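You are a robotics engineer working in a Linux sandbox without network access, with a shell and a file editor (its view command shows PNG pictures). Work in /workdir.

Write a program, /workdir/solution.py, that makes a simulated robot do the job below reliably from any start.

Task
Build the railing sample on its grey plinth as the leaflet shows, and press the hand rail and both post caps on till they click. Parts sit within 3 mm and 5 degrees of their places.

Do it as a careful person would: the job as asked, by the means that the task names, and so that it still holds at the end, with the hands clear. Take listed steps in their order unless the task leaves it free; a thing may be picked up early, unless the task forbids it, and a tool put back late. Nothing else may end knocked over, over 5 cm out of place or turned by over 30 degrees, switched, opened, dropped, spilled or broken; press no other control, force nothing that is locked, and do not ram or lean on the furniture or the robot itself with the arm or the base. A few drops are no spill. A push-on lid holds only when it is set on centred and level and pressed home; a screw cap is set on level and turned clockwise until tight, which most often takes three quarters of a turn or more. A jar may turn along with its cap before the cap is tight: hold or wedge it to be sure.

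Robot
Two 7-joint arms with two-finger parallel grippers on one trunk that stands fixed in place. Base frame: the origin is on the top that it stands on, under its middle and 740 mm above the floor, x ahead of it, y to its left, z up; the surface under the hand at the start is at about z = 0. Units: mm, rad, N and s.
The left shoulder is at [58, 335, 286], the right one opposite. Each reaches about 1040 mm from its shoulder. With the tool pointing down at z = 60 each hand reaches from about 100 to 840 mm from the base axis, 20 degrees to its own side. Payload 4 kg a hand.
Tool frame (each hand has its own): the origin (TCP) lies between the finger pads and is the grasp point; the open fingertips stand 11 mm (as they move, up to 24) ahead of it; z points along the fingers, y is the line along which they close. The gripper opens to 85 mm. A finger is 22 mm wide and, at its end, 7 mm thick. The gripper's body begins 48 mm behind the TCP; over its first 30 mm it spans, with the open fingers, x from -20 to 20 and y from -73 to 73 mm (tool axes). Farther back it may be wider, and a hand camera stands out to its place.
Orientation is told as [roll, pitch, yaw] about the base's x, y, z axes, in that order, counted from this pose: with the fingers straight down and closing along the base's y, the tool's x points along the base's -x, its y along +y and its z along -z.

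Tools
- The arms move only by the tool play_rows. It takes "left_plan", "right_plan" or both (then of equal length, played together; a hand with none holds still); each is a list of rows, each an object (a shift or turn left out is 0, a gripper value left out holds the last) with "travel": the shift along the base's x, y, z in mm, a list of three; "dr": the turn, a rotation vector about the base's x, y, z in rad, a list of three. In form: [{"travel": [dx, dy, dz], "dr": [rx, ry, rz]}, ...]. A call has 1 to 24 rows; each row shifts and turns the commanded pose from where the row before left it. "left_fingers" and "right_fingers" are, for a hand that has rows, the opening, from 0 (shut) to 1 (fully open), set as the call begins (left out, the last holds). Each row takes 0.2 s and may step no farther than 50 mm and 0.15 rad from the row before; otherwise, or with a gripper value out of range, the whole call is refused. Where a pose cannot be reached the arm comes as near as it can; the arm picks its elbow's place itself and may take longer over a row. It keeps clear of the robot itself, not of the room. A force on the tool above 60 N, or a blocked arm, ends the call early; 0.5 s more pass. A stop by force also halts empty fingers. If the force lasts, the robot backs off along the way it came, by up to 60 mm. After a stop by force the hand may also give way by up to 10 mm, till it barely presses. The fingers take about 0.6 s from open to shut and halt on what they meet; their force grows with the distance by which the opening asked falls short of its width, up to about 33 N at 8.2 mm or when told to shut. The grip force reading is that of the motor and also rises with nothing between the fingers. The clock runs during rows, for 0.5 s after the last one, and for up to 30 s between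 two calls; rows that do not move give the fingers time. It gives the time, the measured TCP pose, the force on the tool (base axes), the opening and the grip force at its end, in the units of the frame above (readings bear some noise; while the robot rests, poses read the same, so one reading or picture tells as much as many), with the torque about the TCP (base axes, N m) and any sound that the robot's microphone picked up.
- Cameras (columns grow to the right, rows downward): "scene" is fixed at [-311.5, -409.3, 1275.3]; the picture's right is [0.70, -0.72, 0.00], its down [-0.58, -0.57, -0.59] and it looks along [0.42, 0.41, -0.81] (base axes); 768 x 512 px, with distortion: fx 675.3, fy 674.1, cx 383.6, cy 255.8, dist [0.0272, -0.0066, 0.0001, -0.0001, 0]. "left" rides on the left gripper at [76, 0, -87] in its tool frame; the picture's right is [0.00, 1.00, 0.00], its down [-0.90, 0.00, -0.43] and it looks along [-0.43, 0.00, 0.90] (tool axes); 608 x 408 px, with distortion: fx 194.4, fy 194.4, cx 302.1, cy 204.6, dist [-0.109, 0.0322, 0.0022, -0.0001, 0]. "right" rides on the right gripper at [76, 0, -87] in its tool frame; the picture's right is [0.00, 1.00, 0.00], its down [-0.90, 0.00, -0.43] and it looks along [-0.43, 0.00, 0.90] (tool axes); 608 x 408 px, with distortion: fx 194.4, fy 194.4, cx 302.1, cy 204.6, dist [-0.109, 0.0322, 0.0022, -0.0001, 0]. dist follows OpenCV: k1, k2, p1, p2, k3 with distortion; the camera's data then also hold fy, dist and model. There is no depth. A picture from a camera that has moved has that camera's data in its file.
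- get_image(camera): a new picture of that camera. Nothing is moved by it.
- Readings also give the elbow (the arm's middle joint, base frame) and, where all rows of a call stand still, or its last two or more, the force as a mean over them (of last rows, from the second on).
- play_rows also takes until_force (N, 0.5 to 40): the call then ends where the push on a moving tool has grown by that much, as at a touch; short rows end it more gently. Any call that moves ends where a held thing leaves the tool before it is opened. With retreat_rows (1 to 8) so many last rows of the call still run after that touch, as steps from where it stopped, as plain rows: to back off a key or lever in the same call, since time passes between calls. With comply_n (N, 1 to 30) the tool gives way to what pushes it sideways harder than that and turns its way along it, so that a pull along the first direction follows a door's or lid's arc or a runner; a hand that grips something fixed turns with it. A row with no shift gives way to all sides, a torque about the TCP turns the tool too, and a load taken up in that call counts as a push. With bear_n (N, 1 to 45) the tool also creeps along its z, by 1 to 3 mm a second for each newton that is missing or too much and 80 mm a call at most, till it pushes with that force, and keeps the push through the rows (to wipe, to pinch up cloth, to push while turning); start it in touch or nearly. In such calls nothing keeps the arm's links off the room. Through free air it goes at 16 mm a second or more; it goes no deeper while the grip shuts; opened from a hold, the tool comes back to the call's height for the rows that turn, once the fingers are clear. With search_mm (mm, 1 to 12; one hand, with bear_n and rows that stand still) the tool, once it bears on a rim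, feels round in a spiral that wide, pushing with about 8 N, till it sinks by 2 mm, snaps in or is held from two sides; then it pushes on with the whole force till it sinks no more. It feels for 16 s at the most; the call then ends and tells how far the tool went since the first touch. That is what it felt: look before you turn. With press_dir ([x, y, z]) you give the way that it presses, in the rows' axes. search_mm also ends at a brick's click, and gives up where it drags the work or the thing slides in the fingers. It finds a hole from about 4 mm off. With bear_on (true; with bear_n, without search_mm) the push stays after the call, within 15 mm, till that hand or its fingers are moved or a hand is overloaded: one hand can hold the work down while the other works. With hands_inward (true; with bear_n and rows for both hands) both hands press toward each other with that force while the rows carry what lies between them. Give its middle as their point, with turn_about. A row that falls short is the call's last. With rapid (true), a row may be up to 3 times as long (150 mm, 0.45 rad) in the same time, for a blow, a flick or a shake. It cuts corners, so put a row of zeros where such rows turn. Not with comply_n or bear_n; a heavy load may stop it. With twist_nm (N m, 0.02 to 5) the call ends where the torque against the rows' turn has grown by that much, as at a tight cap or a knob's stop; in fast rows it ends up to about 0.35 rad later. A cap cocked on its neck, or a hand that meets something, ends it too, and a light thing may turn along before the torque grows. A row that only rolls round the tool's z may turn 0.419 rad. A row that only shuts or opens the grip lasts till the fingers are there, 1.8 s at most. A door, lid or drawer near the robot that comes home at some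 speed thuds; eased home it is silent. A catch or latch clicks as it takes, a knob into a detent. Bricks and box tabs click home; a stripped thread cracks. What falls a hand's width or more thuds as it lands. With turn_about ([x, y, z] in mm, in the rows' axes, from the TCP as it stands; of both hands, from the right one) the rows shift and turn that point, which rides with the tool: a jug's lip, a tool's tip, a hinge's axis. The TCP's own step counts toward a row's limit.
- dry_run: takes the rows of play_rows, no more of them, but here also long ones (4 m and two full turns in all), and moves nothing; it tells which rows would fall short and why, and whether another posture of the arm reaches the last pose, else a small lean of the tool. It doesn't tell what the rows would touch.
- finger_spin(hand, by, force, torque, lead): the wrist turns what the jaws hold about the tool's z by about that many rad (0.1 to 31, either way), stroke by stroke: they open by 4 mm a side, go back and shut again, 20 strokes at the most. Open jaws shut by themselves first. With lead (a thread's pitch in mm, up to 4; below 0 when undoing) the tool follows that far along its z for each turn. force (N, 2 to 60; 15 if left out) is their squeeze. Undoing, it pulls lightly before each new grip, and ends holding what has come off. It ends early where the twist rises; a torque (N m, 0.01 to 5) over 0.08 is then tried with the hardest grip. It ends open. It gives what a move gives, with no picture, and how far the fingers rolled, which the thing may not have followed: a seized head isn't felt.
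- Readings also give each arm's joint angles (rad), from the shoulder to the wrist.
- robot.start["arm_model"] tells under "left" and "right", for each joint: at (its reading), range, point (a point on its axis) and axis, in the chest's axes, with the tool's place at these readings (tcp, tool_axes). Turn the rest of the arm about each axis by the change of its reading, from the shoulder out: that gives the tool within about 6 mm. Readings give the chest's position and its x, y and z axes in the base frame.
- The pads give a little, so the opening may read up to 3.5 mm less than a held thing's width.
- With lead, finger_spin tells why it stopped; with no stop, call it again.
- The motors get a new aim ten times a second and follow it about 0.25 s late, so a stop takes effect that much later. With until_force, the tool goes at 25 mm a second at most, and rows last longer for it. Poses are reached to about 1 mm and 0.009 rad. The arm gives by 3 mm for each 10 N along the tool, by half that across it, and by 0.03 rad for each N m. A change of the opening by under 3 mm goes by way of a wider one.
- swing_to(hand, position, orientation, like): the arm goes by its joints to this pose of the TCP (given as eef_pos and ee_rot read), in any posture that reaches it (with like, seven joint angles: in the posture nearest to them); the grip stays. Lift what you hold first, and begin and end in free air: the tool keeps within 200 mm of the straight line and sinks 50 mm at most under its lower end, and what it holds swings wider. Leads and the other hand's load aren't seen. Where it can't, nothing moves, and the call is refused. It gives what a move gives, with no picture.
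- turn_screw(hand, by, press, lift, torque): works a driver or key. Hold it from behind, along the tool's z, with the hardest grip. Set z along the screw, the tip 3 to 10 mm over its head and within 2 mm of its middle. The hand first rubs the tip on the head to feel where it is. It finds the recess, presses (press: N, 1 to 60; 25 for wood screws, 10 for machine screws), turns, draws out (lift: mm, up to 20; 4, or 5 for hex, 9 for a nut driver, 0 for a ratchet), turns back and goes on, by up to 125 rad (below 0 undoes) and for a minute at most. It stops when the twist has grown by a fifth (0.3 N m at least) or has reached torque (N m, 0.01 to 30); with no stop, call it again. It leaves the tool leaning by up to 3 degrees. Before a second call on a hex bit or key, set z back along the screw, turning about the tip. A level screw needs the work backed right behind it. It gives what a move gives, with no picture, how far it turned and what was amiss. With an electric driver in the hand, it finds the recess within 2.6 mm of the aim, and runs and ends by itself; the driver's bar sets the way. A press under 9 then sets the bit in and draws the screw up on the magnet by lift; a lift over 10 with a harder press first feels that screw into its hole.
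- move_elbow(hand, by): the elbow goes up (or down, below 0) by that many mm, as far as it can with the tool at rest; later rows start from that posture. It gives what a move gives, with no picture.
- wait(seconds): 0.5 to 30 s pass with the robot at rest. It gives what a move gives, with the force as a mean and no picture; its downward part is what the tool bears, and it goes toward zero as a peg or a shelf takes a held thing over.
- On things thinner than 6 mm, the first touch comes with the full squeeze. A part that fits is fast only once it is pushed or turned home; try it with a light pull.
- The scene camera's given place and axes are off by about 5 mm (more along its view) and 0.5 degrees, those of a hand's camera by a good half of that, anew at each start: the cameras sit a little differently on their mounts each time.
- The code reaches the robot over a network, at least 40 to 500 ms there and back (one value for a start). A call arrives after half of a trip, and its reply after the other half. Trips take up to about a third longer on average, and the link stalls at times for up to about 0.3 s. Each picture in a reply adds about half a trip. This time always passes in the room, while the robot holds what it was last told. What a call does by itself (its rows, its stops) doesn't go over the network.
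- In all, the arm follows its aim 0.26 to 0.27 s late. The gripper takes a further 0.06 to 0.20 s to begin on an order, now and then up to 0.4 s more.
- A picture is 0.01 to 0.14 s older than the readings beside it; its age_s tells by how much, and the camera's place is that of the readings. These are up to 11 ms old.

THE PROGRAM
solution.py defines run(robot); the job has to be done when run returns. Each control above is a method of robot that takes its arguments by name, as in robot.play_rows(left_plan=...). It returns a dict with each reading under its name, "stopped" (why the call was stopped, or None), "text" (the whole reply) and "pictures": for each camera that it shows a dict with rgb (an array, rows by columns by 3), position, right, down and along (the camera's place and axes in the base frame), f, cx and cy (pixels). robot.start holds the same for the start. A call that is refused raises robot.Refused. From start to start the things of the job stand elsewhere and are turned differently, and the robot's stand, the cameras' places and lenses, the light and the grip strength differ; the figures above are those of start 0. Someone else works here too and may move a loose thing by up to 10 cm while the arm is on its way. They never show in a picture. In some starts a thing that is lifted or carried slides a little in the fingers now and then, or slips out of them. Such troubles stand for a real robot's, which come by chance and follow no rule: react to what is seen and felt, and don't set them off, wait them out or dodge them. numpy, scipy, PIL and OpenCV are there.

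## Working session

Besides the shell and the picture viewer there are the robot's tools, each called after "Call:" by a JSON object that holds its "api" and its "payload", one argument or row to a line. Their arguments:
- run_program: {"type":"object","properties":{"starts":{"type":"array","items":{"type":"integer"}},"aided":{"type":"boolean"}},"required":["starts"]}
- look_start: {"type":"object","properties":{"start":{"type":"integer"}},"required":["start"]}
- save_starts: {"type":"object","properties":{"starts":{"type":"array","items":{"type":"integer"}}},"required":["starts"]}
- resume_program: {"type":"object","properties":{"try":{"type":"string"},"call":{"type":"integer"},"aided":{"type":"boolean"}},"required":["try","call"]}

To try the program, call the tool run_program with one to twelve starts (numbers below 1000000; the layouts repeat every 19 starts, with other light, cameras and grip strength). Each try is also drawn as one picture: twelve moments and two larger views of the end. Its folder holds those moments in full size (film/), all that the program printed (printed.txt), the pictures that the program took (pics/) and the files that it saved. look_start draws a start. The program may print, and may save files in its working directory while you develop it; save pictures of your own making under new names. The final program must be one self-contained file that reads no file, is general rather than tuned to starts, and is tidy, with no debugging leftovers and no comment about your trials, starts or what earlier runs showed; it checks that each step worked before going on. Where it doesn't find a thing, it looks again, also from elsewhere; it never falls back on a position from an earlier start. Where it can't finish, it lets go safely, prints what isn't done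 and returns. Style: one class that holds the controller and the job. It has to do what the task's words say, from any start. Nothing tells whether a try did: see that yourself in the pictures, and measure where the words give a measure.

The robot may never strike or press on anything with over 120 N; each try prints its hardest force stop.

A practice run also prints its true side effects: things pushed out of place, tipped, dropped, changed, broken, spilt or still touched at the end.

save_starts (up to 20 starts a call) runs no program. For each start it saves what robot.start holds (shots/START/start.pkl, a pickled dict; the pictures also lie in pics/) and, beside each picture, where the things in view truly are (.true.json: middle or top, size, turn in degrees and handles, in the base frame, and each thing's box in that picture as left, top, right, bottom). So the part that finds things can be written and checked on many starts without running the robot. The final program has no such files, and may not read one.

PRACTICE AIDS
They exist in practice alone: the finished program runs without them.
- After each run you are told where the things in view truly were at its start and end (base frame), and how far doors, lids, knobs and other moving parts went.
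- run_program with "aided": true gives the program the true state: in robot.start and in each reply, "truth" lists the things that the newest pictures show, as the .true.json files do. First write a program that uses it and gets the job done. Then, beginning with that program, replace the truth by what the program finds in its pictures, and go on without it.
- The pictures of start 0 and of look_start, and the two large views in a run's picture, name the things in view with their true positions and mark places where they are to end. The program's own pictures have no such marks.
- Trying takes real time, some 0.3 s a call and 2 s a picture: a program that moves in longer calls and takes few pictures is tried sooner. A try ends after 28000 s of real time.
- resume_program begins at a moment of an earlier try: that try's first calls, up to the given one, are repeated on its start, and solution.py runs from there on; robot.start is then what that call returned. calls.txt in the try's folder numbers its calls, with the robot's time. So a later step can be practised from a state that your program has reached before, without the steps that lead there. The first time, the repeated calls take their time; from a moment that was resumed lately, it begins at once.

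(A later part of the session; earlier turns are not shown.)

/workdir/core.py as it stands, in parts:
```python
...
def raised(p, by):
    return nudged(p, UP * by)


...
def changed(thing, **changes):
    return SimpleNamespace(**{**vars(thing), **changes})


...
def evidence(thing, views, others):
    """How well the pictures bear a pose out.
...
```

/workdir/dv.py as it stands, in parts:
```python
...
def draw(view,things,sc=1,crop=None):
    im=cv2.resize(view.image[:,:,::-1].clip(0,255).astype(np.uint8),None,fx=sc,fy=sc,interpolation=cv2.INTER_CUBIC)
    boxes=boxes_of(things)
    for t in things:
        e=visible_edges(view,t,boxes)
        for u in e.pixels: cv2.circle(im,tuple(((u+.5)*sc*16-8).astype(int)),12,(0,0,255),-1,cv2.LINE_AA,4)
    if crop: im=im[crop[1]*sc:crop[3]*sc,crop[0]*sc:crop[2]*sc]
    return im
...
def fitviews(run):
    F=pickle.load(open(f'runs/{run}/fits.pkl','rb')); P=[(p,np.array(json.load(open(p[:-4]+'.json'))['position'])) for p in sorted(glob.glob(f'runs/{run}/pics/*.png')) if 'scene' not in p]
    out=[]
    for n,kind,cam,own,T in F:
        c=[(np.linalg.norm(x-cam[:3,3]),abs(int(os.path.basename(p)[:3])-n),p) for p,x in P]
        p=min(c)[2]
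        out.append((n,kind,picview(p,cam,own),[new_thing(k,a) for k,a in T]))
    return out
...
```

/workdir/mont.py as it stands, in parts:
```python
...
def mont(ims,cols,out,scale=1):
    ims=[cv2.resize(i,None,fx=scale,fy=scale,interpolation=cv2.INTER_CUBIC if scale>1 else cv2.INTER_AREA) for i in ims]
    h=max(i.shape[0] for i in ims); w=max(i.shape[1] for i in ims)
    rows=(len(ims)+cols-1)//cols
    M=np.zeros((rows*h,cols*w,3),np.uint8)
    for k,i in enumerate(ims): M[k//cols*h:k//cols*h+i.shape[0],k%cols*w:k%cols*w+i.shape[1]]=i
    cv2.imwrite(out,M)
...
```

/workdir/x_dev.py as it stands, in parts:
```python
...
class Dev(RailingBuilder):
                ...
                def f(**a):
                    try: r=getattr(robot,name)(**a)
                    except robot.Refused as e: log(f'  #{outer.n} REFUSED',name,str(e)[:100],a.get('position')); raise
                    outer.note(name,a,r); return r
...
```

```bash
cd /workdir; sed -n '520,556p;580,640p' runs/018_start4/log.txt | cut -c1-190
```

```text
INSERT #464 baluster True (1.0 -0.5 -0.2)(0.3 -0.3 -0.3) clicked False
  #465 921s  r fingers=30 > (389.0 261.8 175.5) F(0.0 0.3 0.0) w 29.2 
  #466 922s  r d=(0.0 -0.1 59.7) > (388.8 261.2 235.5) F(-0.9 0.2 -0.4) w 29.2 
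  #467 fit baluster (-0.4 0.1 -0.3)(-0.2 -0.1 -0.1) sup 0.76 gaps 0.00 seen 25
PICK #467 top rail left (406.6 488.6 0.0) pitch 0.0 open 35.0 44 to (387.1 171.5 167.9) cost 1.1 cpu 156
  #468 926s sw r  > (579.0 -181.2 280.4) F(0.3 0.2 -1.0) w 29.2 
  #469 931s sw r  > (145.7 -638.4 399.7) F(-0.2 0.3 0.2) w 29.2 
  #470 932s  l fingers=35 > (113.4 522.8 450.3) F(-0.4 -0.8 0.7) w 35.5 
  #471 936s sw l  > (405.8 488.6 118.7) F(0.2 0.3 0.8) w 35.5 
  #472 fit top rail (-0.4 0.2 0.0)(-0.0 -0.0 -0.0) sup 0.93 gaps 0.00 seen 135
  #473 940s  l uf=6 d=(0.4 -0.2 -70.0) > (406.7 488.5 48.7) F(-0.1 -0.4 -0.4) w 35.5 
  #474 942s  l uf=5 d=(0.0 0.0 -22.2) > (406.7 488.6 26.6) F(-0.4 -0.2 0.1) w 35.5 
  #475 943s  l fingers=0 > (406.8 488.7 26.8) F(0.7 -0.3 -0.3) w 28.0 
  #476 fit top rail (-4.1 0.1 0.3)(-0.1 0.4 -0.1) sup 0.68 gaps 0.00 seen 104
  #477 944s  l uf=15 d=(0.0 0.0 14.0) > (406.9 487.5 40.9) F(-0.4 -0.1 -1.1) w 28.0 
  #478 951s  l d=(21.9 -50.3 272.7) > (428.9 438.6 314.2) F(-0.2 0.6 -0.4) w 28.0 
  #479 956s  l d=(-38.2 -209.6 -42.8) > (390.9 229.1 272.0) F(0.2 -0.7 -0.7) w 28.0 
  #480 959s  l d=(-3.6 -56.9 -0.2) > (386.7 171.8 272.2) F(-0.6 -0.2 -0.7) w 28.0 
  #481 fit top rail (0.6 0.1 0.4)(-0.0 -0.6 -0.1) sup 0.76 gaps 0.00 seen 100
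SLID #481 top rail (4.7 0.0 0.2)(0.0 -1.0 0.0)
  #481 fit plinth (-0.3 0.3 0.0)(0.0 0.0 0.1) sup 0.63 gaps 0.00 seen 69
  #482 962s  l uf=6 d=(-0.3 -4.5 -16.1) > (386.4 168.1 256.1) F(0.1 -0.5 -1.5) w 28.0 
  #483 962s  l uf=6 d=(0.4 -1.0 -1.4) > (386.9 167.1 254.3) F(0.6 0.2 -1.6) w 28.0 
  #484 965s  l uf=5 d=(0.0 0.0 -16.0) > (387.0 166.5 238.9) F(0.0 0.2 1.5) w 28.0 
  #485 966s  l uf=5 d=(0.0 0.0 -24.0) > (386.9 166.8 227.3) F(0.6 0.4 1.2) w 28.0 TOUCH
  #486 fit top rail (-5.2 0.3 0.3)(-0.1 9.2 -0.0) sup 0.74 gaps 0.00 seen 105
SLID #486 top rail (-1.2 0.1 -0.6)(0.0 8.8 0.1)
  #487 968s  l uf=5 d=(0.0 -2.6 -12.8) > (387.1 166.9 227.3) F(-0.6 0.3 -0.1) w 28.0 TOUCH
  #488 fit top rail (-0.5 -0.1 -2.5)(0.0 1.4 0.1) sup 0.67 gaps 0.12 seen 110
SLID #488 top rail (3.6 -0.2 -2.9)(0.1 1.0 0.3)
  #489 970s  l uf=5 d=(-0.5 -6.8 -10.1) > (387.2 166.4 227.2) F(-0.3 0.0 1.3) w 28.0 TOUCH
  #490 fit top rail FAILED sup 0.43 gaps 0.37 seen 108
  #491 975s  l uf=4 d=(-0.6 -5.0 1.5) > (387.0 162.2 229.0) F(-0.8 1.6 1.6) w 28.0 
  #492 976s  l uf=5 d=(0.0 0.0 -8.5) > (387.4 161.5 226.8) F(-0.3 0.0 0.8) w 28.0 TOUCH
  #493 978s  l uf=4 d=(-0.8 -2.7 1.9) > (385.9 159.1 229.2) F(1.3 0.8 2.6) w 28.0 
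  #494 979s  l uf=5 d=(0.0 0.0 -8.5) > (386.5 158.7 227.0) F(-0.3 0.2 1.0) w 28.0 TOUCH
  #495 980s  l uf=4 d=(-1.2 1.4 1.7) > (384.9 160.9 228.2) F(-0.2 0.1 -1.6) w 28.0 
  #519 1012s  l uf=4 d=(-0.5 3.7 1.5) > (387.3 161.7 228.5) F(-0.2 -0.7 0.2) w 28.0 
  #520 1014s  l uf=5 d=(0.0 0.0 -8.5) > (387.9 161.5 226.7) F(0.0 -1.0 0.2) w 28.0 TOUCH
  #521 1015s  l uf=4 d=(-3.2 -3.2 2.0) > (384.3 158.4 228.6) F(-1.1 -0.8 -1.1) w 28.0 
  #522 1016s  l uf=5 d=(0.0 0.0 -8.5) > (384.9 158.4 227.2) F(-1.4 0.1 0.3) w 28.0 TOUCH
PROBE #522 top rail at 29.0 False (0.0 0.0 0.0)(0.0 0.0 0.0)
INSERT #522 top rail False (-1.7 1.6 30.0)(0.1 0.1 -0.1) clicked False
  #523 1019s  l uf=8 d=(1.7 1.7 46.0) > (385.6 160.1 272.6) F(-1.2 0.1 -0.3) w 28.0 
  #524 fit top rail FAILED sup 0.43 gaps 0.12 seen 108
  #525 1022s  l d=(-70.1 -2.1 20.0) > (316.1 159.1 292.2) F(-0.1 0.6 -1.1) w 28.0 
  #527 1024s  l d=(70.1 2.1 -20.0) > (386.2 160.7 272.9) F(0.0 -0.1 -0.9) w 28.0 
  #527 fit plinth (-0.6 -0.4 0.2)(0.0 -0.0 0.4) sup 0.61 gaps 0.00 seen 358
  #528 1027s  l uf=6 d=(0.5 -0.6 -15.8) > (387.1 160.2 257.2) F(-0.3 0.1 -0.6) w 28.0 
  #529 1029s  l uf=5 d=(0.0 0.0 -16.0) > (387.0 160.6 240.6) F(0.5 -0.6 -0.8) w 28.0 
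  #530 1031s  l uf=5 d=(0.0 0.0 -24.0) > (387.3 158.8 226.9) F(-0.4 0.4 0.3) w 28.0 TOUCH
  #531 fit top rail (-4.4 0.0 0.9)(-0.0 7.1 0.1) sup 0.63 gaps 0.00 seen 115
SLID #531 top rail (-0.4 -0.1 0.1)(0.1 6.7 0.2)
  #532 1033s  l uf=5 d=(-0.4 -2.2 -11.0) > (387.0 159.4 227.0) F(-0.4 -1.2 1.6) w 28.0 TOUCH
  #533 fit top rail (-0.9 0.0 0.0)(0.1 0.4 0.4) sup 0.53 gaps 0.12 seen 110
  #534 1037s  l uf=4 d=(-0.1 -1.5 1.3) > (386.8 158.1 229.1) F(0.7 -0.6 2.4) w 28.0 
  #535 1038s  l uf=5 d=(0.0 0.0 -8.5) > (387.1 157.9 226.1) F(0.2 0.1 0.9) w 28.0 TOUCH
  #536 1040s  l uf=4 d=(-0.2 -2.6 2.2) > (387.0 156.1 228.6) F(0.3 1.2 0.5) w 28.0 
  #537 1041s  l uf=5 d=(0.0 0.0 -8.5) > (387.1 155.6 226.7) F(0.7 0.2 0.2) w 28.0 TOUCH
  #538 1042s  l uf=4 d=(-1.5 1.0 1.6) > (385.7 156.5 228.5) F(-0.2 0.2 -1.0) w 28.0 
  #539 1044s  l uf=5 d=(0.0 0.0 -8.5) > (385.9 156.1 226.5) F(-0.5 0.1 0.4) w 28.0 TOUCH
  #540 1044s  l uf=4 d=(2.3 0.5 1.8) > (388.2 157.1 228.4) F(0.0 0.0 -1.3) w 28.0 
  #541 1046s  l uf=5 d=(0.0 0.0 -8.5) > (388.4 156.8 226.4) F(-0.3 0.1 0.1) w 28.0 TOUCH
  #542 1047s  l uf=4 d=(-2.4 0.7 1.9) > (385.5 157.0 227.9) F(0.9 0.2 -0.9) w 28.0 
  #543 1049s  l uf=5 d=(0.0 0.0 -8.5) > (385.6 157.0 226.1) F(-0.1 0.6 1.2) w 28.0 TOUCH
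  #544 1050s  l uf=4 d=(2.2 -1.4 2.2) > (387.1 156.5 227.9) F(-0.2 0.3 -1.2) w 28.0 
  #545 1051s  l uf=5 d=(0.0 0.0 -8.5) > (387.6 155.8 226.3) F(-0.3 0.4 0.2) w 28.0 TOUCH
  #546 1052s  l uf=4 d=(0.2 1.7 2.0) > (388.0 157.9 228.0) F(-0.2 0.4 -0.9) w 28.0 
  #547 1054s  l uf=5 d=(0.0 0.0 -8.5) > (387.5 157.4 226.2) F(-0.7 1.3 0.6) w 28.0 TOUCH
  #548 1055s  l uf=4 d=(-1.5 -1.8 2.1) > (386.3 155.8 227.6) F(-0.1 -0.4 0.2) w 28.0 
  #549 1056s  l uf=5 d=(0.0 0.0 -8.5) > (386.4 155.9 226.4) F(0.2 0.3 0.7) w 28.0 TOUCH
  #550 1058s  l uf=4 d=(0.5 3.3 1.9) > (386.2 158.8 227.9) F(0.1 0.6 -1.8) w 28.0 
  #551 1059s  l uf=5 d=(0.0 0.0 -8.5) > (386.5 159.0 225.8) F(1.0 -0.3 0.1) w 28.0 TOUCH
  #552 1060s  l uf=4 d=(0.4 -5.0 2.5) > (387.5 154.3 228.5) F(0.5 1.1 -0.8) w 28.0 
  #553 1062s  l uf=5 d=(0.0 0.0 -8.5) > (387.0 153.5 226.7) F(-0.1 -0.6 0.1) w 28.0 TOUCH
  #554 1063s  l uf=4 d=(-2.7 3.1 1.6) > (384.5 157.1 228.0) F(-0.7 0.6 -0.8) w 28.0 
  #555 1064s  l uf=5 d=(0.0 0.0 -8.5) > (384.7 157.2 226.1) F(0.0 0.5 3.1) w 28.0 TOUCH
  #556 1066s  l uf=4 d=(4.8 -0.6 2.2) > (389.4 156.6 228.5) F(-0.6 -0.2 -1.0) w 28.0 
  #557 1067s  l uf=5 d=(0.0 0.0 -8.5) > (389.5 156.4 226.4) F(-0.2 0.4 -0.8) w 28.0 TOUCH
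  #558 1069s  l uf=4 d=(-4.4 2.0 1.9) > (384.3 158.0 228.1) F(-0.5 0.2 -0.5) w 28.0 
  #559 1070s  l uf=5 d=(0.0 0.0 -8.5) > (384.6 158.0 225.9) F(1.3 -0.8 1.5) w 28.0 TOUCH
  #560 1072s  l uf=4 d=(4.1 -3.3 2.4) > (387.9 154.9 228.4) F(-1.0 0.1 -0.6) w 28.0 
  #561 1073s  l uf=5 d=(0.0 0.0 -8.5) > (388.8 154.7 226.4) F(0.0 0.8 1.8) w 28.0 TOUCH
  #562 1074s  l uf=4 d=(-0.1 3.7 1.9) > (389.2 158.1 228.8) F(-0.6 -0.2 -1.3) w 28.0 
  #563 1076s  l uf=5 d=(0.0 0.0 -8.5) > (389.2 158.3 226.0) F(0.6 0.9 1.0) w 28.0 TOUCH
  #564 1077s  l uf=4 d=(-4.1 -3.6 2.3) > (384.1 155.0 227.9) F(0.3 1.6 -1.5) w 28.0 
  #565 1079s  l uf=5 d=(0.0 0.0 -8.5) > (384.7 155.0 226.7) F(0.1 1.7 0.9) w 28.0 TOUCH
PROBE #565 top rail at 29.8 False (0.0 0.0 0.0)(-0.0 0.0 0.0)
INSERT #565 top rail False (-1.5 2.1 30.8)(-0.0 -0.0 -0.0) clicked False
  #566 1081s  l uf=8 d=(2.2 1.6 45.2) > (386.6 156.7 271.5) F(0.3 0.9 -1.2) w 28.0 
  #567 fit top rail (-0.5 -0.0 0.1)(0.1 0.8 -0.2) sup 0.52 gaps 0.00 seen 114
SLID #567 top rail (3.6 -0.2 -0.3)(0.1 0.4 -0.1)
  #568 1084s  l d=(-70.1 -4.6 20.0) > (316.3 152.1 291.9) F(0.7 -0.4 -0.7) w 28.0 
  #570 1086s  l d=(70.1 4.6 -20.0) > (386.8 157.5 271.6) F(-0.7 -0.1 -1.3) w 28.0 
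  #570 fit plinth (-0.1 0.1 0.2)(-0.0 -0.0 -0.0) sup 0.55 gaps 0.00 seen 374
  #571 1089s  l uf=6 d=(-0.3 -3.9 -15.7) > (386.3 153.2 255.2) F(0.3 -1.0 -1.2) w 28.0 
  #572 1090s  l uf=6 d=(0.3 -0.6 1.1) > (387.0 152.2 257.4) F(-0.7 0.2 -1.6) w 28.0 
  #573 1091s  l uf=6 d=(-0.4 0.4 -1.1) > (386.3 153.4 255.4) F(-0.4 0.3 -0.9) w 28.0 
```

```bash
cd /workdir; sed -n '392,430p' runs/018_start13/log.txt | cut -c1-190; grep -n 'PICK.*top rail' runs/01[4-8]*/log.txt | cut -c1-170; grep 'INSERT.*top rail' runs/01[4-8]*/log.txt; ls runs/018_start13/film
```

```text
  #346 fit baluster (0.2 0.5 0.4)(0.1 0.2 -0.0) sup 0.83 gaps 0.00 seen 23
PICK #346 top rail left (352.0 856.9 0.0) pitch 0.0 open 44 44 to (334.9 520.2 168.0) cost 0.8 cpu 90
  #347 655s  l fingers=44 > (333.3 610.9 243.1) F(-0.2 -0.2 0.1) w 44.1 
  #348 657s sw l  > (387.4 559.6 400.6) F(-0.1 0.3 0.3) w 44.1 
  #349 661s sw l  > (352.3 856.9 118.2) F(-0.2 0.4 0.1) w 44.1 
  #350 fit top rail (-0.0 0.5 0.0)(-0.0 -0.0 -0.0) sup 0.93 gaps 0.30 seen 133
  #351 665s  l uf=6 d=(0.0 -0.5 -70.0) > (351.5 856.1 47.4) F(-0.8 0.1 -0.3) w 44.1 
  #352 666s  l uf=5 d=(0.0 0.0 -21.1) > (352.4 857.0 26.4) F(0.1 0.0 0.1) w 44.1 
  #353 668s  l fingers=0 > (352.4 856.9 27.4) F(0.3 0.2 0.1) w 27.9 
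  #354 fit top rail (-3.3 0.6 1.7)(-0.2 -0.7 0.1) sup 0.61 gaps 0.00 seen 97
  #355 669s  l uf=15 d=(0.0 0.0 14.0) > (352.3 856.5 41.5) F(0.4 0.3 -0.8) w 27.9 
  #356 675s  l d=(-181.3 -120.9 37.1) > (170.5 736.0 78.7) F(0.2 -0.3 -1.7) w 27.9 
  #357 681s  l d=(91.8 -160.3 193.7) > (262.1 575.0 272.2) F(0.2 -1.2 -2.5) w 27.9 
  #358 683s  l d=(72.1 -55.4 -0.4) > (334.3 520.4 271.6) F(0.0 0.0 -1.5) w 27.9 
  #359 fit top rail (0.1 0.2 0.9)(-0.0 -0.4 0.1) sup 0.77 gaps 0.00 seen 95
SLID #359 top rail (3.3 -0.4 -0.8)(0.2 0.3 -0.1)
  #359 fit plinth (-1.3 0.3 0.2)(-0.0 0.0 -0.3) sup 0.73 gaps 0.00 seen 70
  #360 686s  l uf=6 d=(-0.8 -4.8 -15.1) > (333.7 515.5 256.6) F(0.7 -0.3 -1.1) w 27.9 
  #361 688s  l uf=5 d=(0.0 0.0 -16.0) > (333.9 515.3 241.0) F(0.2 -0.5 -0.6) w 27.9 
  #362 690s  l uf=5 d=(0.0 0.0 -24.0) > (334.0 515.5 227.4) F(0.0 -0.5 -0.1) w 27.9 TOUCH
  #363 fit top rail (-5.2 0.6 2.6)(-0.2 9.9 0.0) sup 0.65 gaps 0.00 seen 101
SLID #363 top rail (-2.3 0.0 0.4)(0.0 10.6 -0.1)
  #364 692s  l uf=5 d=(-0.1 -3.2 -12.2) > (333.8 515.0 227.1) F(0.1 -0.8 -0.8) w 27.9 TOUCH
  #365 fit top rail (0.4 0.2 -1.9)(-0.1 -0.8 0.3) sup 0.65 gaps 0.00 seen 109
  #366 697s  l uf=4 d=(0.1 -1.4 1.8) > (333.6 513.4 229.4) F(-0.1 0.7 0.4) w 27.9 
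  #367 699s  l uf=5 d=(0.0 0.0 -8.5) > (334.0 513.1 220.9) F(1.3 -0.1 0.5) w 27.9 
PROBE #367 top rail at 31.2 True (1.3 -0.0 -0.0)(0.0 -0.0 -0.0)
  #368 700s  l uf=5 d=(0.0 0.0 -5.2) > (334.4 513.1 220.4) F(0.9 0.4 -0.1) w 27.9 TOUCH
  #369 fit top rail (-4.6 0.3 -0.4)(-0.1 10.6 0.3) sup 0.52 gaps 0.00 seen 118
SLID #369 top rail (-1.7 -0.3 -2.6)(0.1 11.3 0.1)
  #370 702s  l uf=5 d=(-0.9 -3.5 -4.1) > (334.0 512.0 219.1) F(1.1 -0.3 -0.5) w 27.9 TOUCH
  #371 fit top rail FAILED sup 0.32 gaps 0.00 seen 115
  #372 705s  l uf=4 d=(-0.5 -1.1 1.9) > (332.7 511.5 221.0) F(1.5 -0.2 -0.1) w 27.9 
  #373 707s  l uf=5 d=(0.0 0.0 -8.5) > (333.4 511.5 212.2) F(2.1 1.3 -1.6) w 27.9 
PROBE #373 top rail at 22.2 True (1.3 -0.0 -0.0)(0.0 -0.0 -0.0)
INSERT #373 top rail False (0.8 -0.1 15.9)(-0.2 -0.4 0.0) clicked False
  #374 710s  l uf=8 d=(0.0 0.0 59.8) > (332.6 511.5 272.6) F(0.4 0.3 -1.2) w 27.9 
  #375 fit top rail FAILED sup 0.31 gaps 0.00 seen 115
  #376 713s  l d=(-70.3 -7.2 20.0) > (261.5 504.3 292.0) F(0.1 0.4 -1.2) w 27.9 
runs/015_start7/log.txt:389:PICK #342 top rail left (389.6 323.2 0.0) pitch 0.0 open 44 44 to (387.4 -30.4 168.8) cost 1.9 cpu 90
runs/018_start13/log.txt:393:PICK #346 top rail left (352.0 856.9 0.0) pitch 0.0 open 44 44 to (334.9 520.2 168.0) cost 0.8 cpu 90
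runs/018_start15/log.txt:550:PICK #487 top rail left (372.8 490.5 0.0) pitch 0.0 open 44 44 to (387.0 169.3 168.7) cost 1.5 cpu 148
runs/018_start15/log.txt:654:PICK #589 top rail right (508.2 29.5 0.0) pitch 0.0 open 44 44 to (386.6 169.3 168.0) cost 0.3 cpu 246
runs/018_start17/log.txt:479:PICK #429 top rail left (403.2 800.2 0.0) pitch 0.0 open 44 44 to (388.3 470.0 168.1) cost 0.7 cpu 120
runs/018_start17/log.txt:514:PICK #469 top rail left (299.6 472.3 -0.0) pitch -0.2 open 44 44 to (388.3 469.9 168.1) cost 2.2 cpu 168
runs/018_start4/log.txt:524:PICK #467 top rail left (406.6 488.6 0.0) pitch 0.0 open 35.0 44 to (387.1 171.5 167.9) cost 1.1 cpu 156
runs/015_start7/log.txt:INSERT #364 top rail True (0.7 -0.3 -1.0)(-0.0 0.1 -0.1) clicks 0
runs/018_start13/log.txt:INSERT #373 top rail False (0.8 -0.1 15.9)(-0.2 -0.4 0.0) clicked False
runs/018_start13/log.txt:INSERT #422 top rail False (1.2 -1.1 19.3)(0.2 -0.0 -0.1) clicked False
runs/018_start15/log.txt:INSERT #542 top rail False (-1.8 1.8 28.9)(-0.2 0.0 0.2) clicked False
runs/018_start15/log.txt:INSERT #553 top rail True (0.3 0.7 -2.7)(0.0 -0.1 0.1) clicked False
runs/018_start15/log.txt:INSERT #642 top rail False (-1.1 1.5 30.9)(-0.1 -0.2 -0.1) clicked False
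runs/018_start17/log.txt:INSERT #491 top rail True (0.1 0.4 -0.4)(-0.2 -0.1 -0.1) clicked False
runs/018_start4/log.txt:INSERT #522 top rail False (-1.7 1.6 30.0)(0.1 0.1 -0.1) clicked False
runs/018_start4/log.txt:INSERT #565 top rail False (-1.5 2.1 30.8)(-0.0 -0.0 -0.0) clicked False
runs/018_start4/log.txt:INSERT #608 top rail False (-1.7 2.0 31.0)(-0.3 -0.0 0.5) clicked False
00_0s.png
01_34s.png
02_82s.png
03_117s.png
04_152s.png
05_195s.png
06_242s.png
07_301s.png
08_381s.png
09_528s.png
10_652s.png
11_797s.png
```

```bash
cd /workdir; cat t15.py; cat mont.py; cat > t17.py <<'E'
from dv import *
run=sys.argv[1]; ns=[int(a) for a in sys.argv[2:]]
F=[f for f in fitviews(run) if f[0] in ns]
ims=[]
for n,k,v,T in F:
    ims.append(draw(v,T[:1] if k!='plinth' else T[1:],1.5 and 1)); cv2.putText(ims[-1],f'{n} {k}',(5,20),0,0.7,(255,255,255),2)
ims=[cv2.resize(i,None,fx=1.3,fy=1.3) for i in ims]
while len(ims)%2: ims.append(ims[0]*0)
cv2.imwrite('v/m.png',np.vstack([np.hstack(ims[i:i+2]) for i in range(0,len(ims),2)]))
E
python t17.py 018_start4 476 481 486
```

```text
from dv import *
ims=[]
for run,ns in (('015_start10',(228,232)),('015_start7',(216,220))):
    for n,kind,v,T in fitviews(run):
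        if n in ns and kind=='baluster':
            ims.append(draw(v,T[:1],4,(240,150,370,330))); ims.append(draw(v,[],4,(240,150,370,330))*1)
mont([np.clip(i*1.8,0,255).astype(np.uint8) for i in ims],4,'v/m.png',0.9)
import sys,cv2,numpy as np
def mont(ims,cols,out,scale=1):
    ims=[cv2.resize(i,None,fx=scale,fy=scale,interpolation=cv2.INTER_CUBIC if scale>1 else cv2.INTER_AREA) for i in ims]
    h=max(i.shape[0] for i in ims); w=max(i.shape[1] for i in ims)
    rows=(len(ims)+cols-1)//cols
    M=np.zeros((rows*h,cols*w,3),np.uint8)
    for k,i in enumerate(ims): M[k//cols*h:k//cols*h+i.shape[0],k%cols*w:k%cols*w+i.shape[1]]=i
    cv2.imwrite(out,M)
if __name__=='__main__':
    mont([cv2.imread(f) for f in sys.argv[3:]],int(sys.argv[1]),'/workdir/v/m.png',float(sys.argv[2]))
```

View /workdir/v/m.png

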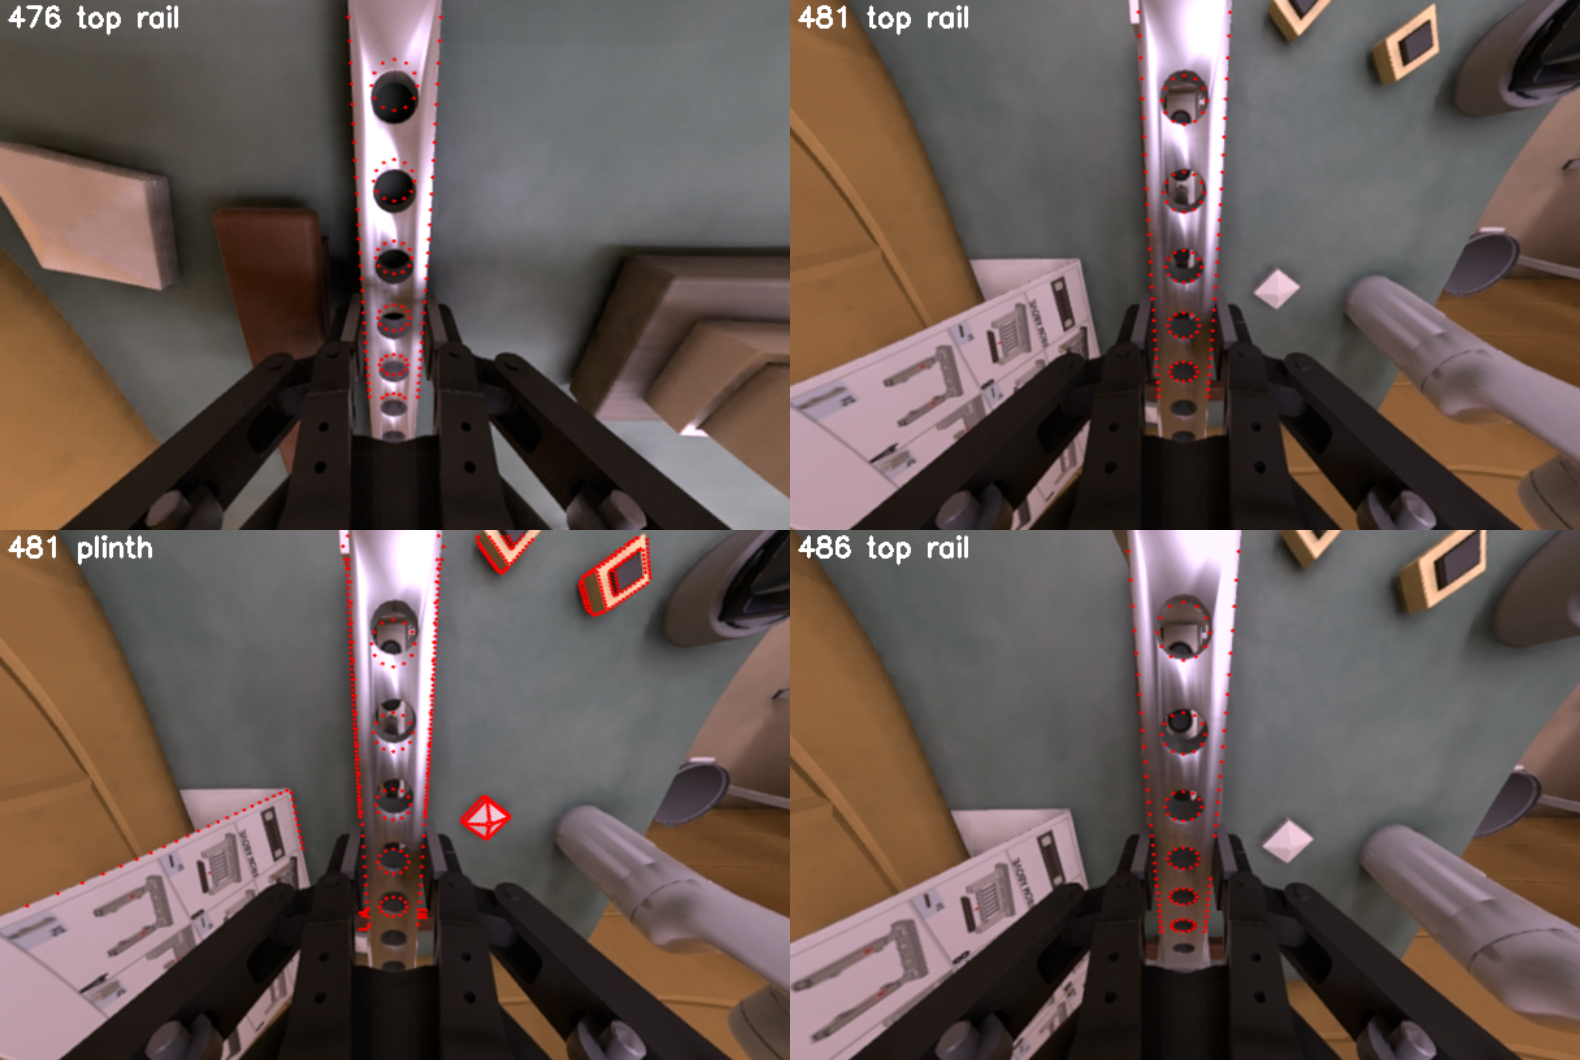

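```bash
cd /workdir; for n in 5 9; do echo == $n; L=$(grep -n 'held up' runs/018_start$n/log.txt | head -1 | cut -d: -f1); sed -n "$((L-16)),$((L+26))p" runs/018_start$n/log.txt | cut -c1-200; done
```

```text
== 5
  #336 735s  r uf=5 d=(0.0 0.0 -8.5) > (389.4 -25.8 219.8) F(-0.7 -0.4 0.1) w 14.1 TOUCH
  #337 736s  r uf=4 d=(-4.3 1.5 4.2) > (385.2 -24.4 223.8) F(0.7 0.9 0.0) w 14.1 
  #338 738s  r uf=5 d=(0.0 0.0 -8.5) > (384.2 -25.1 219.8) F(-0.6 -0.3 0.8) w 14.1 TOUCH
  #339 740s  r uf=4 d=(4.5 -2.9 4.2) > (389.8 -27.3 224.0) F(-0.9 0.3 -0.2) w 14.1 
  #340 742s  r uf=5 d=(0.0 0.0 -8.5) > (388.8 -27.9 219.4) F(-0.6 1.5 0.1) w 14.1 TOUCH
  #341 744s  r uf=4 d=(-0.1 3.6 4.6) > (389.2 -24.1 223.8) F(0.1 -0.7 -1.3) w 14.1 
  #342 746s  r uf=5 d=(0.0 0.0 -8.5) > (389.0 -24.1 219.9) F(-0.4 -0.2 0.9) w 14.1 TOUCH
  #343 748s  r uf=4 d=(-3.9 -3.9 4.1) > (385.6 -28.1 224.2) F(0.3 0.0 -0.3) w 14.1 
  #344 750s  r uf=5 d=(0.0 0.0 -8.5) > (385.4 -28.0 219.6) F(-0.3 -0.6 0.6) w 14.1 TOUCH
PROBE #344 baluster at 34.9 False (0.0 0.0 0.0)(0.0 -0.0 -0.0)
INSERT #344 baluster False (-1.6 1.8 33.0)(0.1 -0.1 -0.2) clicked False
  #345 752s  r uf=8 d=(1.5 1.8 11.0) > (386.4 -26.1 230.9) F(0.2 0.1 0.2) w 14.1 
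  #346 fit baluster (0.1 0.5 -1.2)(0.4 -0.6 0.0) sup 0.67 gaps 0.00 seen 40
  #346 fit plinth (-0.3 0.0 0.0)(-0.0 -0.0 0.1) sup 0.86 gaps 0.01 seen 284
  #346 fit bottom rail (-0.1 0.0 0.0)(0.0 -0.0 0.0) sup 0.92 gaps 0.00 seen 101
  #347 755s  r uf=6 d=(-0.0 -0.5 -16.0) > (386.2 -26.2 219.6) F(0.5 -0.7 1.3) w 14.1 TOUCH
TROUBLE #347 the right arm was held up on its way at (386.2 -26.2 219.6)
  #348 764s  r d=(113.9 -78.4 -69.2) > (500.9 -105.9 149.9) F(0.2 -0.6 -0.7) w 14.1 
  #349 770s  r d=(8.8 -59.6 -0.0) > (509.7 -164.7 150.5) F(-0.6 0.2 0.3) w 14.1 
  #350 775s  r d=(21.0 -193.1 0.0) > (530.4 -358.5 149.9) F(0.3 -0.2 -0.4) w 14.1 
  #351 778s  r d=(-80.7 -22.5 30.0) > (449.9 -380.3 179.5) F(0.4 -0.8 -1.2) w 14.1 
  #352 fit baluster (-0.2 0.5 -2.8)(0.3 -0.6 0.0) sup 0.68 gaps 0.00 seen 36
SLID #352 baluster (0.5 0.3 -1.5)(-0.1 -0.1 0.0)
  #352 fit rack (0.2 -0.5 0.0)(0.0 -0.0 -0.0) sup 0.71 gaps 0.00 seen 101
  #353 781s  r uf=6 d=(0.1 1.0 -14.5) > (450.2 -379.1 170.7) F(-0.4 0.3 1.5) w 14.1 TOUCH
TROUBLE #353 in recovery the right arm was held up on its way
  #354 782s  r uf=8 d=(-0.8 0.3 11.2) > (449.6 -379.4 181.7) F(-0.5 -0.9 -0.6) w 14.1 
  #355 fit baluster (1.1 -0.0 0.2)(0.4 -0.7 0.0) sup 0.67 gaps 0.00 seen 40
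  #355 fit rack (0.3 -0.2 0.0)(-0.0 -0.0 0.1) sup 0.75 gaps 0.00 seen 81
  #356 785s  r uf=6 d=(-0.3 0.5 -16.0) > (450.0 -378.7 170.8) F(-0.2 0.1 1.9) w 14.1 TOUCH
TROUBLE #356 in recovery the right arm was held up on its way
  #357 786s  r uf=8 d=(-0.9 0.4 11.1) > (448.4 -378.8 181.6) F(-0.5 0.1 -1.1) w 14.1 
  #358 fit baluster (1.5 0.1 0.2)(0.3 -0.9 0.0) sup 0.71 gaps 0.00 seen 36
  #358 fit rack (-0.1 0.0 0.0)(-0.0 -0.0 0.0) sup 0.75 gaps 0.00 seen 80
  #359 789s  r uf=6 d=(0.1 -0.0 -16.0) > (449.1 -378.2 171.0) F(0.7 -0.2 0.7) w 14.1 TOUCH
TROUBLE #359 in recovery the right arm was held up on its way
  #360 790s  r uf=8 d=(0.1 -0.1 10.9) > (448.1 -378.9 181.1) F(-0.2 -1.4 -0.1) w 14.1 
  #361 fit baluster (1.3 -0.1 -0.9)(0.2 -1.1 -0.0) sup 0.75 gaps 0.00 seen 36
  #361 fit rack (-0.1 0.2 0.0)(-0.0 -0.0 0.0) sup 0.74 gaps 0.00 seen 82
  #362 792s  r uf=6 d=(0.0 -0.1 -16.0) > (448.6 -378.5 170.6) F(-0.1 0.0 0.6) w 14.1 TOUCH
TROUBLE #362 in recovery the right arm was held up on its way
  #363 794s  r uf=8 d=(0.6 0.0 11.3) > (449.1 -378.7 182.5) F(0.2 0.2 -0.2) w 14.1 
  #364 fit baluster (1.6 -0.3 0.2)(0.1 -0.9 -0.0) sup 0.70 gaps 0.00 seen 36
== 9
  #163 351s sw l  > (164.6 -288.9 246.0) F(-0.6 0.4 0.4) w 60.6 
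  #164 353s  l uf=6 d=(-0.0 0.0 -20.0) > (164.1 -288.7 225.7) F(0.3 0.3 -0.5) w 60.6 
  #165 fit sleeve (0.0 0.1 -0.0)(-0.0 0.0 0.1) sup 0.96 gaps 0.00 seen 110
  #166 354s  l uf=6 d=(0.1 0.0 -6.0) > (164.4 -289.0 220.7) F(0.5 0.5 0.3) w 60.6 
  #167 355s  l uf=6 d=(0.6 0.2 -0.9) > (165.5 -288.5 220.0) F(-0.7 -0.1 0.2) w 60.6 
  #168 356s  l uf=6 d=(-0.5 -0.3 -0.2) > (164.8 -289.1 219.6) F(0.0 -0.6 -0.1) w 60.6 
  #169 359s  l uf=5 d=(0.2 0.3 -38.7) > (164.9 -288.2 179.4) F(-0.2 -0.3 0.0) w 60.6 
  #170 361s  l fingers=0 > (165.1 -288.5 179.4) F(0.5 -1.2 0.1) w 43.6 
  #171 fit sleeve (-0.3 0.0 0.5)(-0.1 0.1 0.1) sup 0.95 gaps 0.00 seen 123
  #172 363s  l uf=15 d=(0.0 0.0 14.0) > (165.0 -288.5 194.1) F(0.6 0.0 -1.1) w 43.6 
  #173 369s  l d=(64.8 241.4 40.5) > (231.7 -47.5 235.2) F(-0.4 0.5 -1.6) w 43.6 
  #174 375s  l d=(45.1 264.9 -34.0) > (275.7 216.7 200.6) F(-0.5 -1.4 3.0) w 43.6 
  #175 380s  l d=(118.2 103.6 125.6) > (394.6 322.1 326.9) F(0.5 -0.2 -0.9) w 43.6 
  #176 fit sleeve FAILED sup 0.34 gaps 0.21 seen 123
  #176 fit plinth (-1.1 0.3 -0.1)(0.1 0.0 0.1) sup 0.78 gaps 0.00 seen 302
  #177 383s  l uf=6 d=(-0.3 -1.1 -16.1) > (394.3 322.0 326.9) F(-0.8 0.7 1.1) w 43.6 TOUCH
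TROUBLE #177 the left arm was held up on its way at (394.3 322.0 326.9)
  #178 388s  l d=(-117.6 18.0 -125.5) > (276.5 339.7 201.9) F(0.8 0.0 0.9) w 43.6 
  #179 fit sleeve FAILED sup 0.32 gaps 0.28 seen 123
  #180 390s  l uf=6 d=(0.0 0.0 -16.0) > (276.7 339.5 201.8) F(0.3 0.2 0.5) w 43.6 TOUCH
TROUBLE #180 in recovery the left arm was held up on its way
  #181 390s  l uf=8 d=(-0.0 0.5 -0.4) > (276.4 340.7 201.9) F(0.4 0.7 1.6) w 43.6 
  #182 fit sleeve FAILED sup 0.31 gaps 0.26 seen 123
  #183 392s  l uf=6 d=(0.0 0.0 -16.0) > (276.4 340.6 201.9) F(0.5 -1.2 0.6) w 43.6 TOUCH
TROUBLE #183 in recovery the left arm was held up on its way
  #184 393s  l uf=8 d=(0.3 -0.6 -0.5) > (276.0 340.5 201.9) F(0.6 -0.4 -0.1) w 43.6 
  #185 fit sleeve FAILED sup 0.34 gaps 0.25 seen 123
  #186 395s  l uf=6 d=(0.0 0.0 -16.0) > (276.8 340.5 202.0) F(0.9 0.7 -1.1) w 43.6 TOUCH
TROUBLE #186 in recovery the left arm was held up on its way
  #187 396s  l uf=8 d=(-0.1 -0.5 -0.6) > (276.9 339.4 201.6) F(-0.5 0.1 -0.3) w 43.6 
  #188 fit sleeve FAILED sup 0.28 gaps 0.28 seen 123
  #189 398s  l uf=6 d=(0.0 0.0 -16.0) > (276.8 339.5 201.7) F(0.1 -0.5 -0.1) w 43.6 TOUCH
TROUBLE #189 in recovery the left arm was held up on its way
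  #190 399s  l uf=8 d=(-0.1 0.5 -0.3) > (277.0 340.2 201.6) F(0.6 -0.6 0.7) w 43.6 
  #191 fit sleeve FAILED sup 0.28 gaps 0.30 seen 123
  #192 401s  l uf=6 d=(0.0 0.0 -16.0) > (276.5 340.4 201.6) F(-0.1 -0.3 0.9) w 43.6 TOUCH
TROUBLE #192 in recovery the left arm was held up on its way
  #193 402s  l uf=8 d=(0.2 -0.4 -0.2) > (276.6 340.4 201.5) F(-0.9 -0.8 0.9) w 43.6 
  #194 fit sleeve FAILED sup 0.28 gaps 0.28 seen 123
  #195 404s  l uf=6 d=(0.0 0.0 -16.0) > (276.7 340.4 201.6) F(0.0 -0.1 0.1) w 43.6 TOUCH
TROUBLE #195 in recovery the left arm was held up on its way
  #196 404s  l uf=8 d=(-0.0 -0.4 -0.2) > (275.7 340.0 201.7) F(-0.1 -0.2 -0.6) w 43.6 
  #197 fit sleeve FAILED sup 0.26 gaps 0.29 seen 123
```

```bash
cd /workdir; L=$(grep -n 'PICK.*baluster' runs/018_start5/log.txt | awk -F'[:#]' '$3+0<335' | tail -1 | cut -d: -f1); sed -n "$L,$((L+26))p" runs/018_start5/log.txt | cut -c1-200; cat > t18.py <<'E'
from dv import *
ims=[]
for a in sys.argv[1:]:
    run,ns=a.split(':'); ns=[int(x) for x in ns.split(',')]; seen=set()
    for n,k,v,T in fitviews(run):
        if n in ns and n not in seen:
            seen.add(n); ims.append(draw(v,T[:1],2,(152,60,452,400))); cv2.putText(ims[-1],f'{n} {k}',(5,20),0,0.7,(255,255,255),2)
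mont([np.clip(i*1.4,0,255).astype(np.uint8) for i in ims],4,'v/m.png',0.65)
E
python t18.py 018_start9:171,176 018_start5:346,355
```

```text
PICK #288 baluster right (411.5 -375.1 8.0) pitch 0.0 open 30 30 to (385.7 -23.3 58.2) cost 0.8 cpu 104
  #289 647s  r fingers=30 > (386.3 99.4 234.1) F(-0.9 0.4 -1.0) w 30.4 
  #290 650s sw r  > (411.6 -375.9 191.7) F(-0.2 -0.5 -1.0) w 30.4 
  #291 652s  r uf=6 d=(-0.0 0.0 -20.0) > (411.6 -374.7 171.4) F(-0.4 -0.4 0.5) w 30.4 
  #292 652s  r uf=6 d=(-0.1 -0.4 0.3) > (411.7 -374.8 171.6) F(-0.4 -0.2 0.5) w 30.4 
  #293 653s  r uf=6 d=(-0.2 -0.3 0.1) > (411.2 -375.7 171.6) F(-0.3 -0.3 0.3) w 30.4 
  #294 fit baluster (-1.7 1.5 -0.0)(0.0 -0.0 0.0) sup 0.81 gaps 0.00 seen 31
  #295 655s  r uf=6 d=(0.5 -1.7 -5.9) > (411.8 -376.8 166.1) F(0.3 -0.7 -0.9) w 30.4 
  #296 656s  r uf=6 d=(-0.1 -0.6 -0.4) > (411.7 -377.9 165.3) F(0.1 -0.5 -0.5) w 30.4 
  #297 657s  r uf=6 d=(0.0 0.5 0.4) > (411.8 -378.1 166.3) F(0.5 0.6 0.1) w 30.4 
  #298 660s  r uf=5 d=(-0.1 0.7 -40.8) > (411.5 -376.5 125.9) F(-0.4 0.1 0.6) w 30.4 
  #299 661s  r fingers=0 > (411.4 -376.5 125.8) F(0.7 -0.2 -0.4) w 14.1 
  #300 fit baluster (-0.7 0.2 -1.3)(0.4 -0.5 0.0) sup 0.79 gaps 0.00 seen 40
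  #301 664s  r uf=15 d=(0.0 0.0 14.0) > (411.9 -375.9 139.8) F(-0.1 -0.4 0.8) w 14.1 
  #302 670s  r d=(67.8 217.9 0.3) > (478.3 -157.9 139.7) F(-0.7 0.5 -0.3) w 14.1 
  #303 676s  r d=(-93.8 137.4 88.0) > (384.3 -19.7 227.9) F(-0.1 0.7 -0.1) w 14.1 
  #304 677s  r d=(0.1 -0.4 -7.8) > (384.3 -20.4 219.4) F(-1.2 0.4 1.2) w 14.1 
  #305 fit baluster (-0.2 0.0 -15.3)(0.1 -0.7 0.0) sup 0.60 gaps 0.00 seen 46
SLID #305 baluster (0.5 -0.1 -14.0)(-0.3 -0.1 -0.0)
  #305 fit plinth (-0.1 -0.6 -0.0)(-0.1 -0.0 0.0) sup 0.82 gaps 0.01 seen 255
  #305 fit bottom rail (-0.2 -0.1 0.0)(0.0 -0.0 -0.1) sup 0.92 gaps 0.00 seen 90
  #306 679s  r uf=6 d=(0.9 -0.5 -2.0) > (385.4 -21.1 219.6) F(-0.4 0.3 3.7) w 14.1 
  #307 680s  r uf=6 d=(1.3 -1.9 -1.6) > (386.9 -22.3 219.5) F(-1.2 0.4 6.1) w 14.1 
  #308 681s  r uf=6 d=(-0.2 -0.7 -1.5) > (386.8 -22.5 219.4) F(-1.2 0.7 9.1) w 14.1 
  #309 683s  r uf=5 d=(-0.1 -0.5 -35.4) > (387.2 -23.2 219.4) F(-0.8 0.5 2.5) w 14.1 TOUCH
  #310 fit baluster (-24.2 0.3 4.5)(0.3 11.3 0.0) sup 0.65 gaps 0.00 seen 40
SLID #310 baluster (-23.2 0.1 5.6)(-0.1 11.8 0.1)
```

View /workdir/v/m.png

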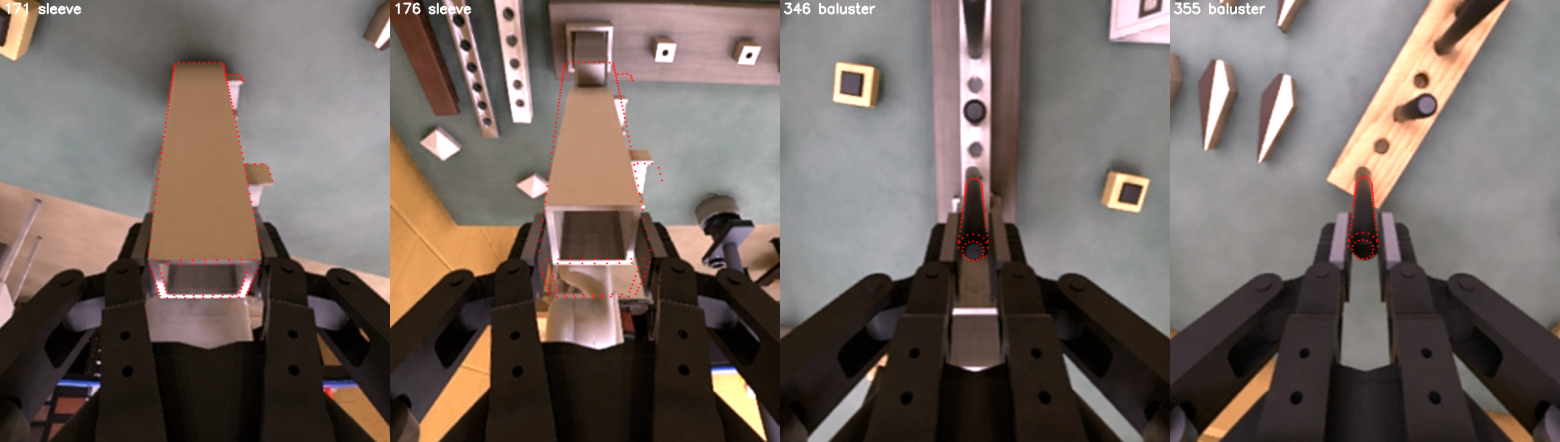

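```bash
cd /workdir; grep -h 'SLID' runs/01[5-8]*/log.txt | awk '{gsub(/[()]/," "); print}' | awk '{k=$3; o=0; if($4=="rail"){k=k$4;o=1}; z=$(6+o); if (z<-2.5|| z>2.5) print k,$(4+o),$(5+o),z,$(7+o),$(8+o)}' | sort | tr '\n' ';'; cat > t19.py <<'E'
from dv import *
ims=[]
for a in sys.argv[1:]:
    run,ns=a.split(':'); ns=[int(x) for x in ns.split(',')]; seen=set()
    for n,k,v,T in fitviews(run):
        if n in ns and n not in seen:
            seen.add(n); t=T[0]
            print(n,[(d,round(evidence(changed(t,pose=raised(t.pose,-d)),[v],T[1:]).support,2)) for d in range(-16,26,2)])
            ims.append(draw(v,T[:1],4,(255,160,350,290))); ims.append(draw(v,[],4,(255,160,350,290)))
mont([np.clip(255*(i/255.)**0.55*1.2,0,255).astype(np.uint8) for i in ims],4,'v/m.png',0.9)
E
python t19.py 018_start5:300,305 018_start13:295,338
```

```text
baluster -0.3 0.9 -3.3 -0.7 -0.1;baluster -0.9 0.1 -7.4 0.1 0.2;baluster -23.2 0.1 5.6 -0.1 11.8;baluster 0.1 0.1 -10.6 0.1 0.3;baluster 0.5 -0.1 -14.0 -0.3 -0.1;baluster 2.3 -0.2 -3.3 -0.2 0.4;baluster 23.2 -0.6 5.7 -0.3 -9.5;baluster 27.8 -0.5 6.5 -0.2 -11.9;baluster 4.5 0.1 -2.9 -0.2 -3.2;bottomrail 0.0 0.1 -2.8 -0.1 -0.7;handrail 0.1 -0.3 11.2 0.1 -0.3;handrail 3.3 0.1 10.6 -0.1 0.1;skirt -0.3 -0.8 -5.6 3.0 0.5;skirt 1.3 0.1 -4.8 -0.0 -3.8;sleeve -0.1 1.0 -12.4 -0.3 0.2;sleeve -1.4 -0.4 -2.9 0.2 0.4;sleeve -2.6 -1.2 -14.0 -0.3 0.1;toprail -1.7 -0.3 -2.6 0.1 11.3;toprail -3.8 -0.5 -4.6 0.2 12.2;toprail -4.6 -0.7 -2.6 0.3 12.4;toprail 3.1 -0.3 -2.9 0.1 1.4;toprail 3.6 -0.2 -2.9 0.1 1.0;300 [(-16, np.float64(0.55)), (-14, np.float64(0.58)), (-12, np.float64(0.58)), (-10, np.float64(0.58)), (-8, np.float64(0.62)), (-6, np.float64(0.6)), (-4, np.float64(0.6)), (-2, np.float64(0.62)), (0, np.float64(0.79)), (2, np.float64(0.62)), (4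, np.float64(0.63)), (6, np.float64(0.6)), (8, np.float64(0.62)), (10, np.float64(0.64)), (12, np.float64(0.62)), (14, np.float64(0.59)), (16, np.float64(0.62)), (18, np.float64(0.61)), (20, np.float64(0.59)), (22, np.float64(0.6)), (24, np.float64(0.56))]
305 [(-16, np.float64(0.45)), (-14, np.float64(0.47)), (-12, np.float64(0.44)), (-10, np.float64(0.44)), (-8, np.float64(0.49)), (-6, np.float64(0.46)), (-4, np.float64(0.46)), (-2, np.float64(0.55)), (0, np.float64(0.53)), (2, np.float64(0.47)), (4, np.float64(0.47)), (6, np.float64(0.4)), (8, np.float64(0.45)), (10, np.float64(0.48)), (12, np.float64(0.44)), (14, np.float64(0.46)), (16, np.float64(0.48)), (18, np.float64(0.44)), (20, np.float64(0.44)), (22, np.float64(0.44)), (24, np.float64(0.4))]
295 [(-16, np.float64(0.7)), (-14, np.float64(0.66)), (-12, np.float64(0.65)), (-10, np.float64(0.67)), (-8, np.float64(0.69)), (-6, np.float64(0.68)), (-4, np.float64(0.67)), (-2, np.float64(0.66)), (0, np.float64(0.85)), (2, np.float64(0.72)), (4, np.float64(0.72)), (6, np.float64(0.69)), (8, np.float64(0.71)), (10, np.float64(0.74)), (12, np.float64(0.72)), (14, np.float64(0.72)), (16, np.float64(0.71)), (18, np.float64(0.69)), (20, np.float64(0.71)), (22, np.float64(0.7)), (24, np.float64(0.7))]
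338 [(-16, np.float64(0.64)), (-14, np.float64(0.63)), (-12, np.float64(0.63)), (-10, np.float64(0.68)), (-8, np.float64(0.64)), (-6, np.float64(0.69)), (-4, np.float64(0.7)), (-2, np.float64(0.67)), (0, np.float64(0.86)), (2, np.float64(0.74)), (4, np.float64(0.72)), (6, np.float64(0.7)), (8, np.float64(0.72)), (10, np.float64(0.73)), (12, np.float64(0.77)), (14, np.float64(0.73)), (16, np.float64(0.72)), (18, np.float64(0.72)), (20, np.float64(0.71)), (22, np.float64(0.68)), (24, np.float64(0.72))]
```

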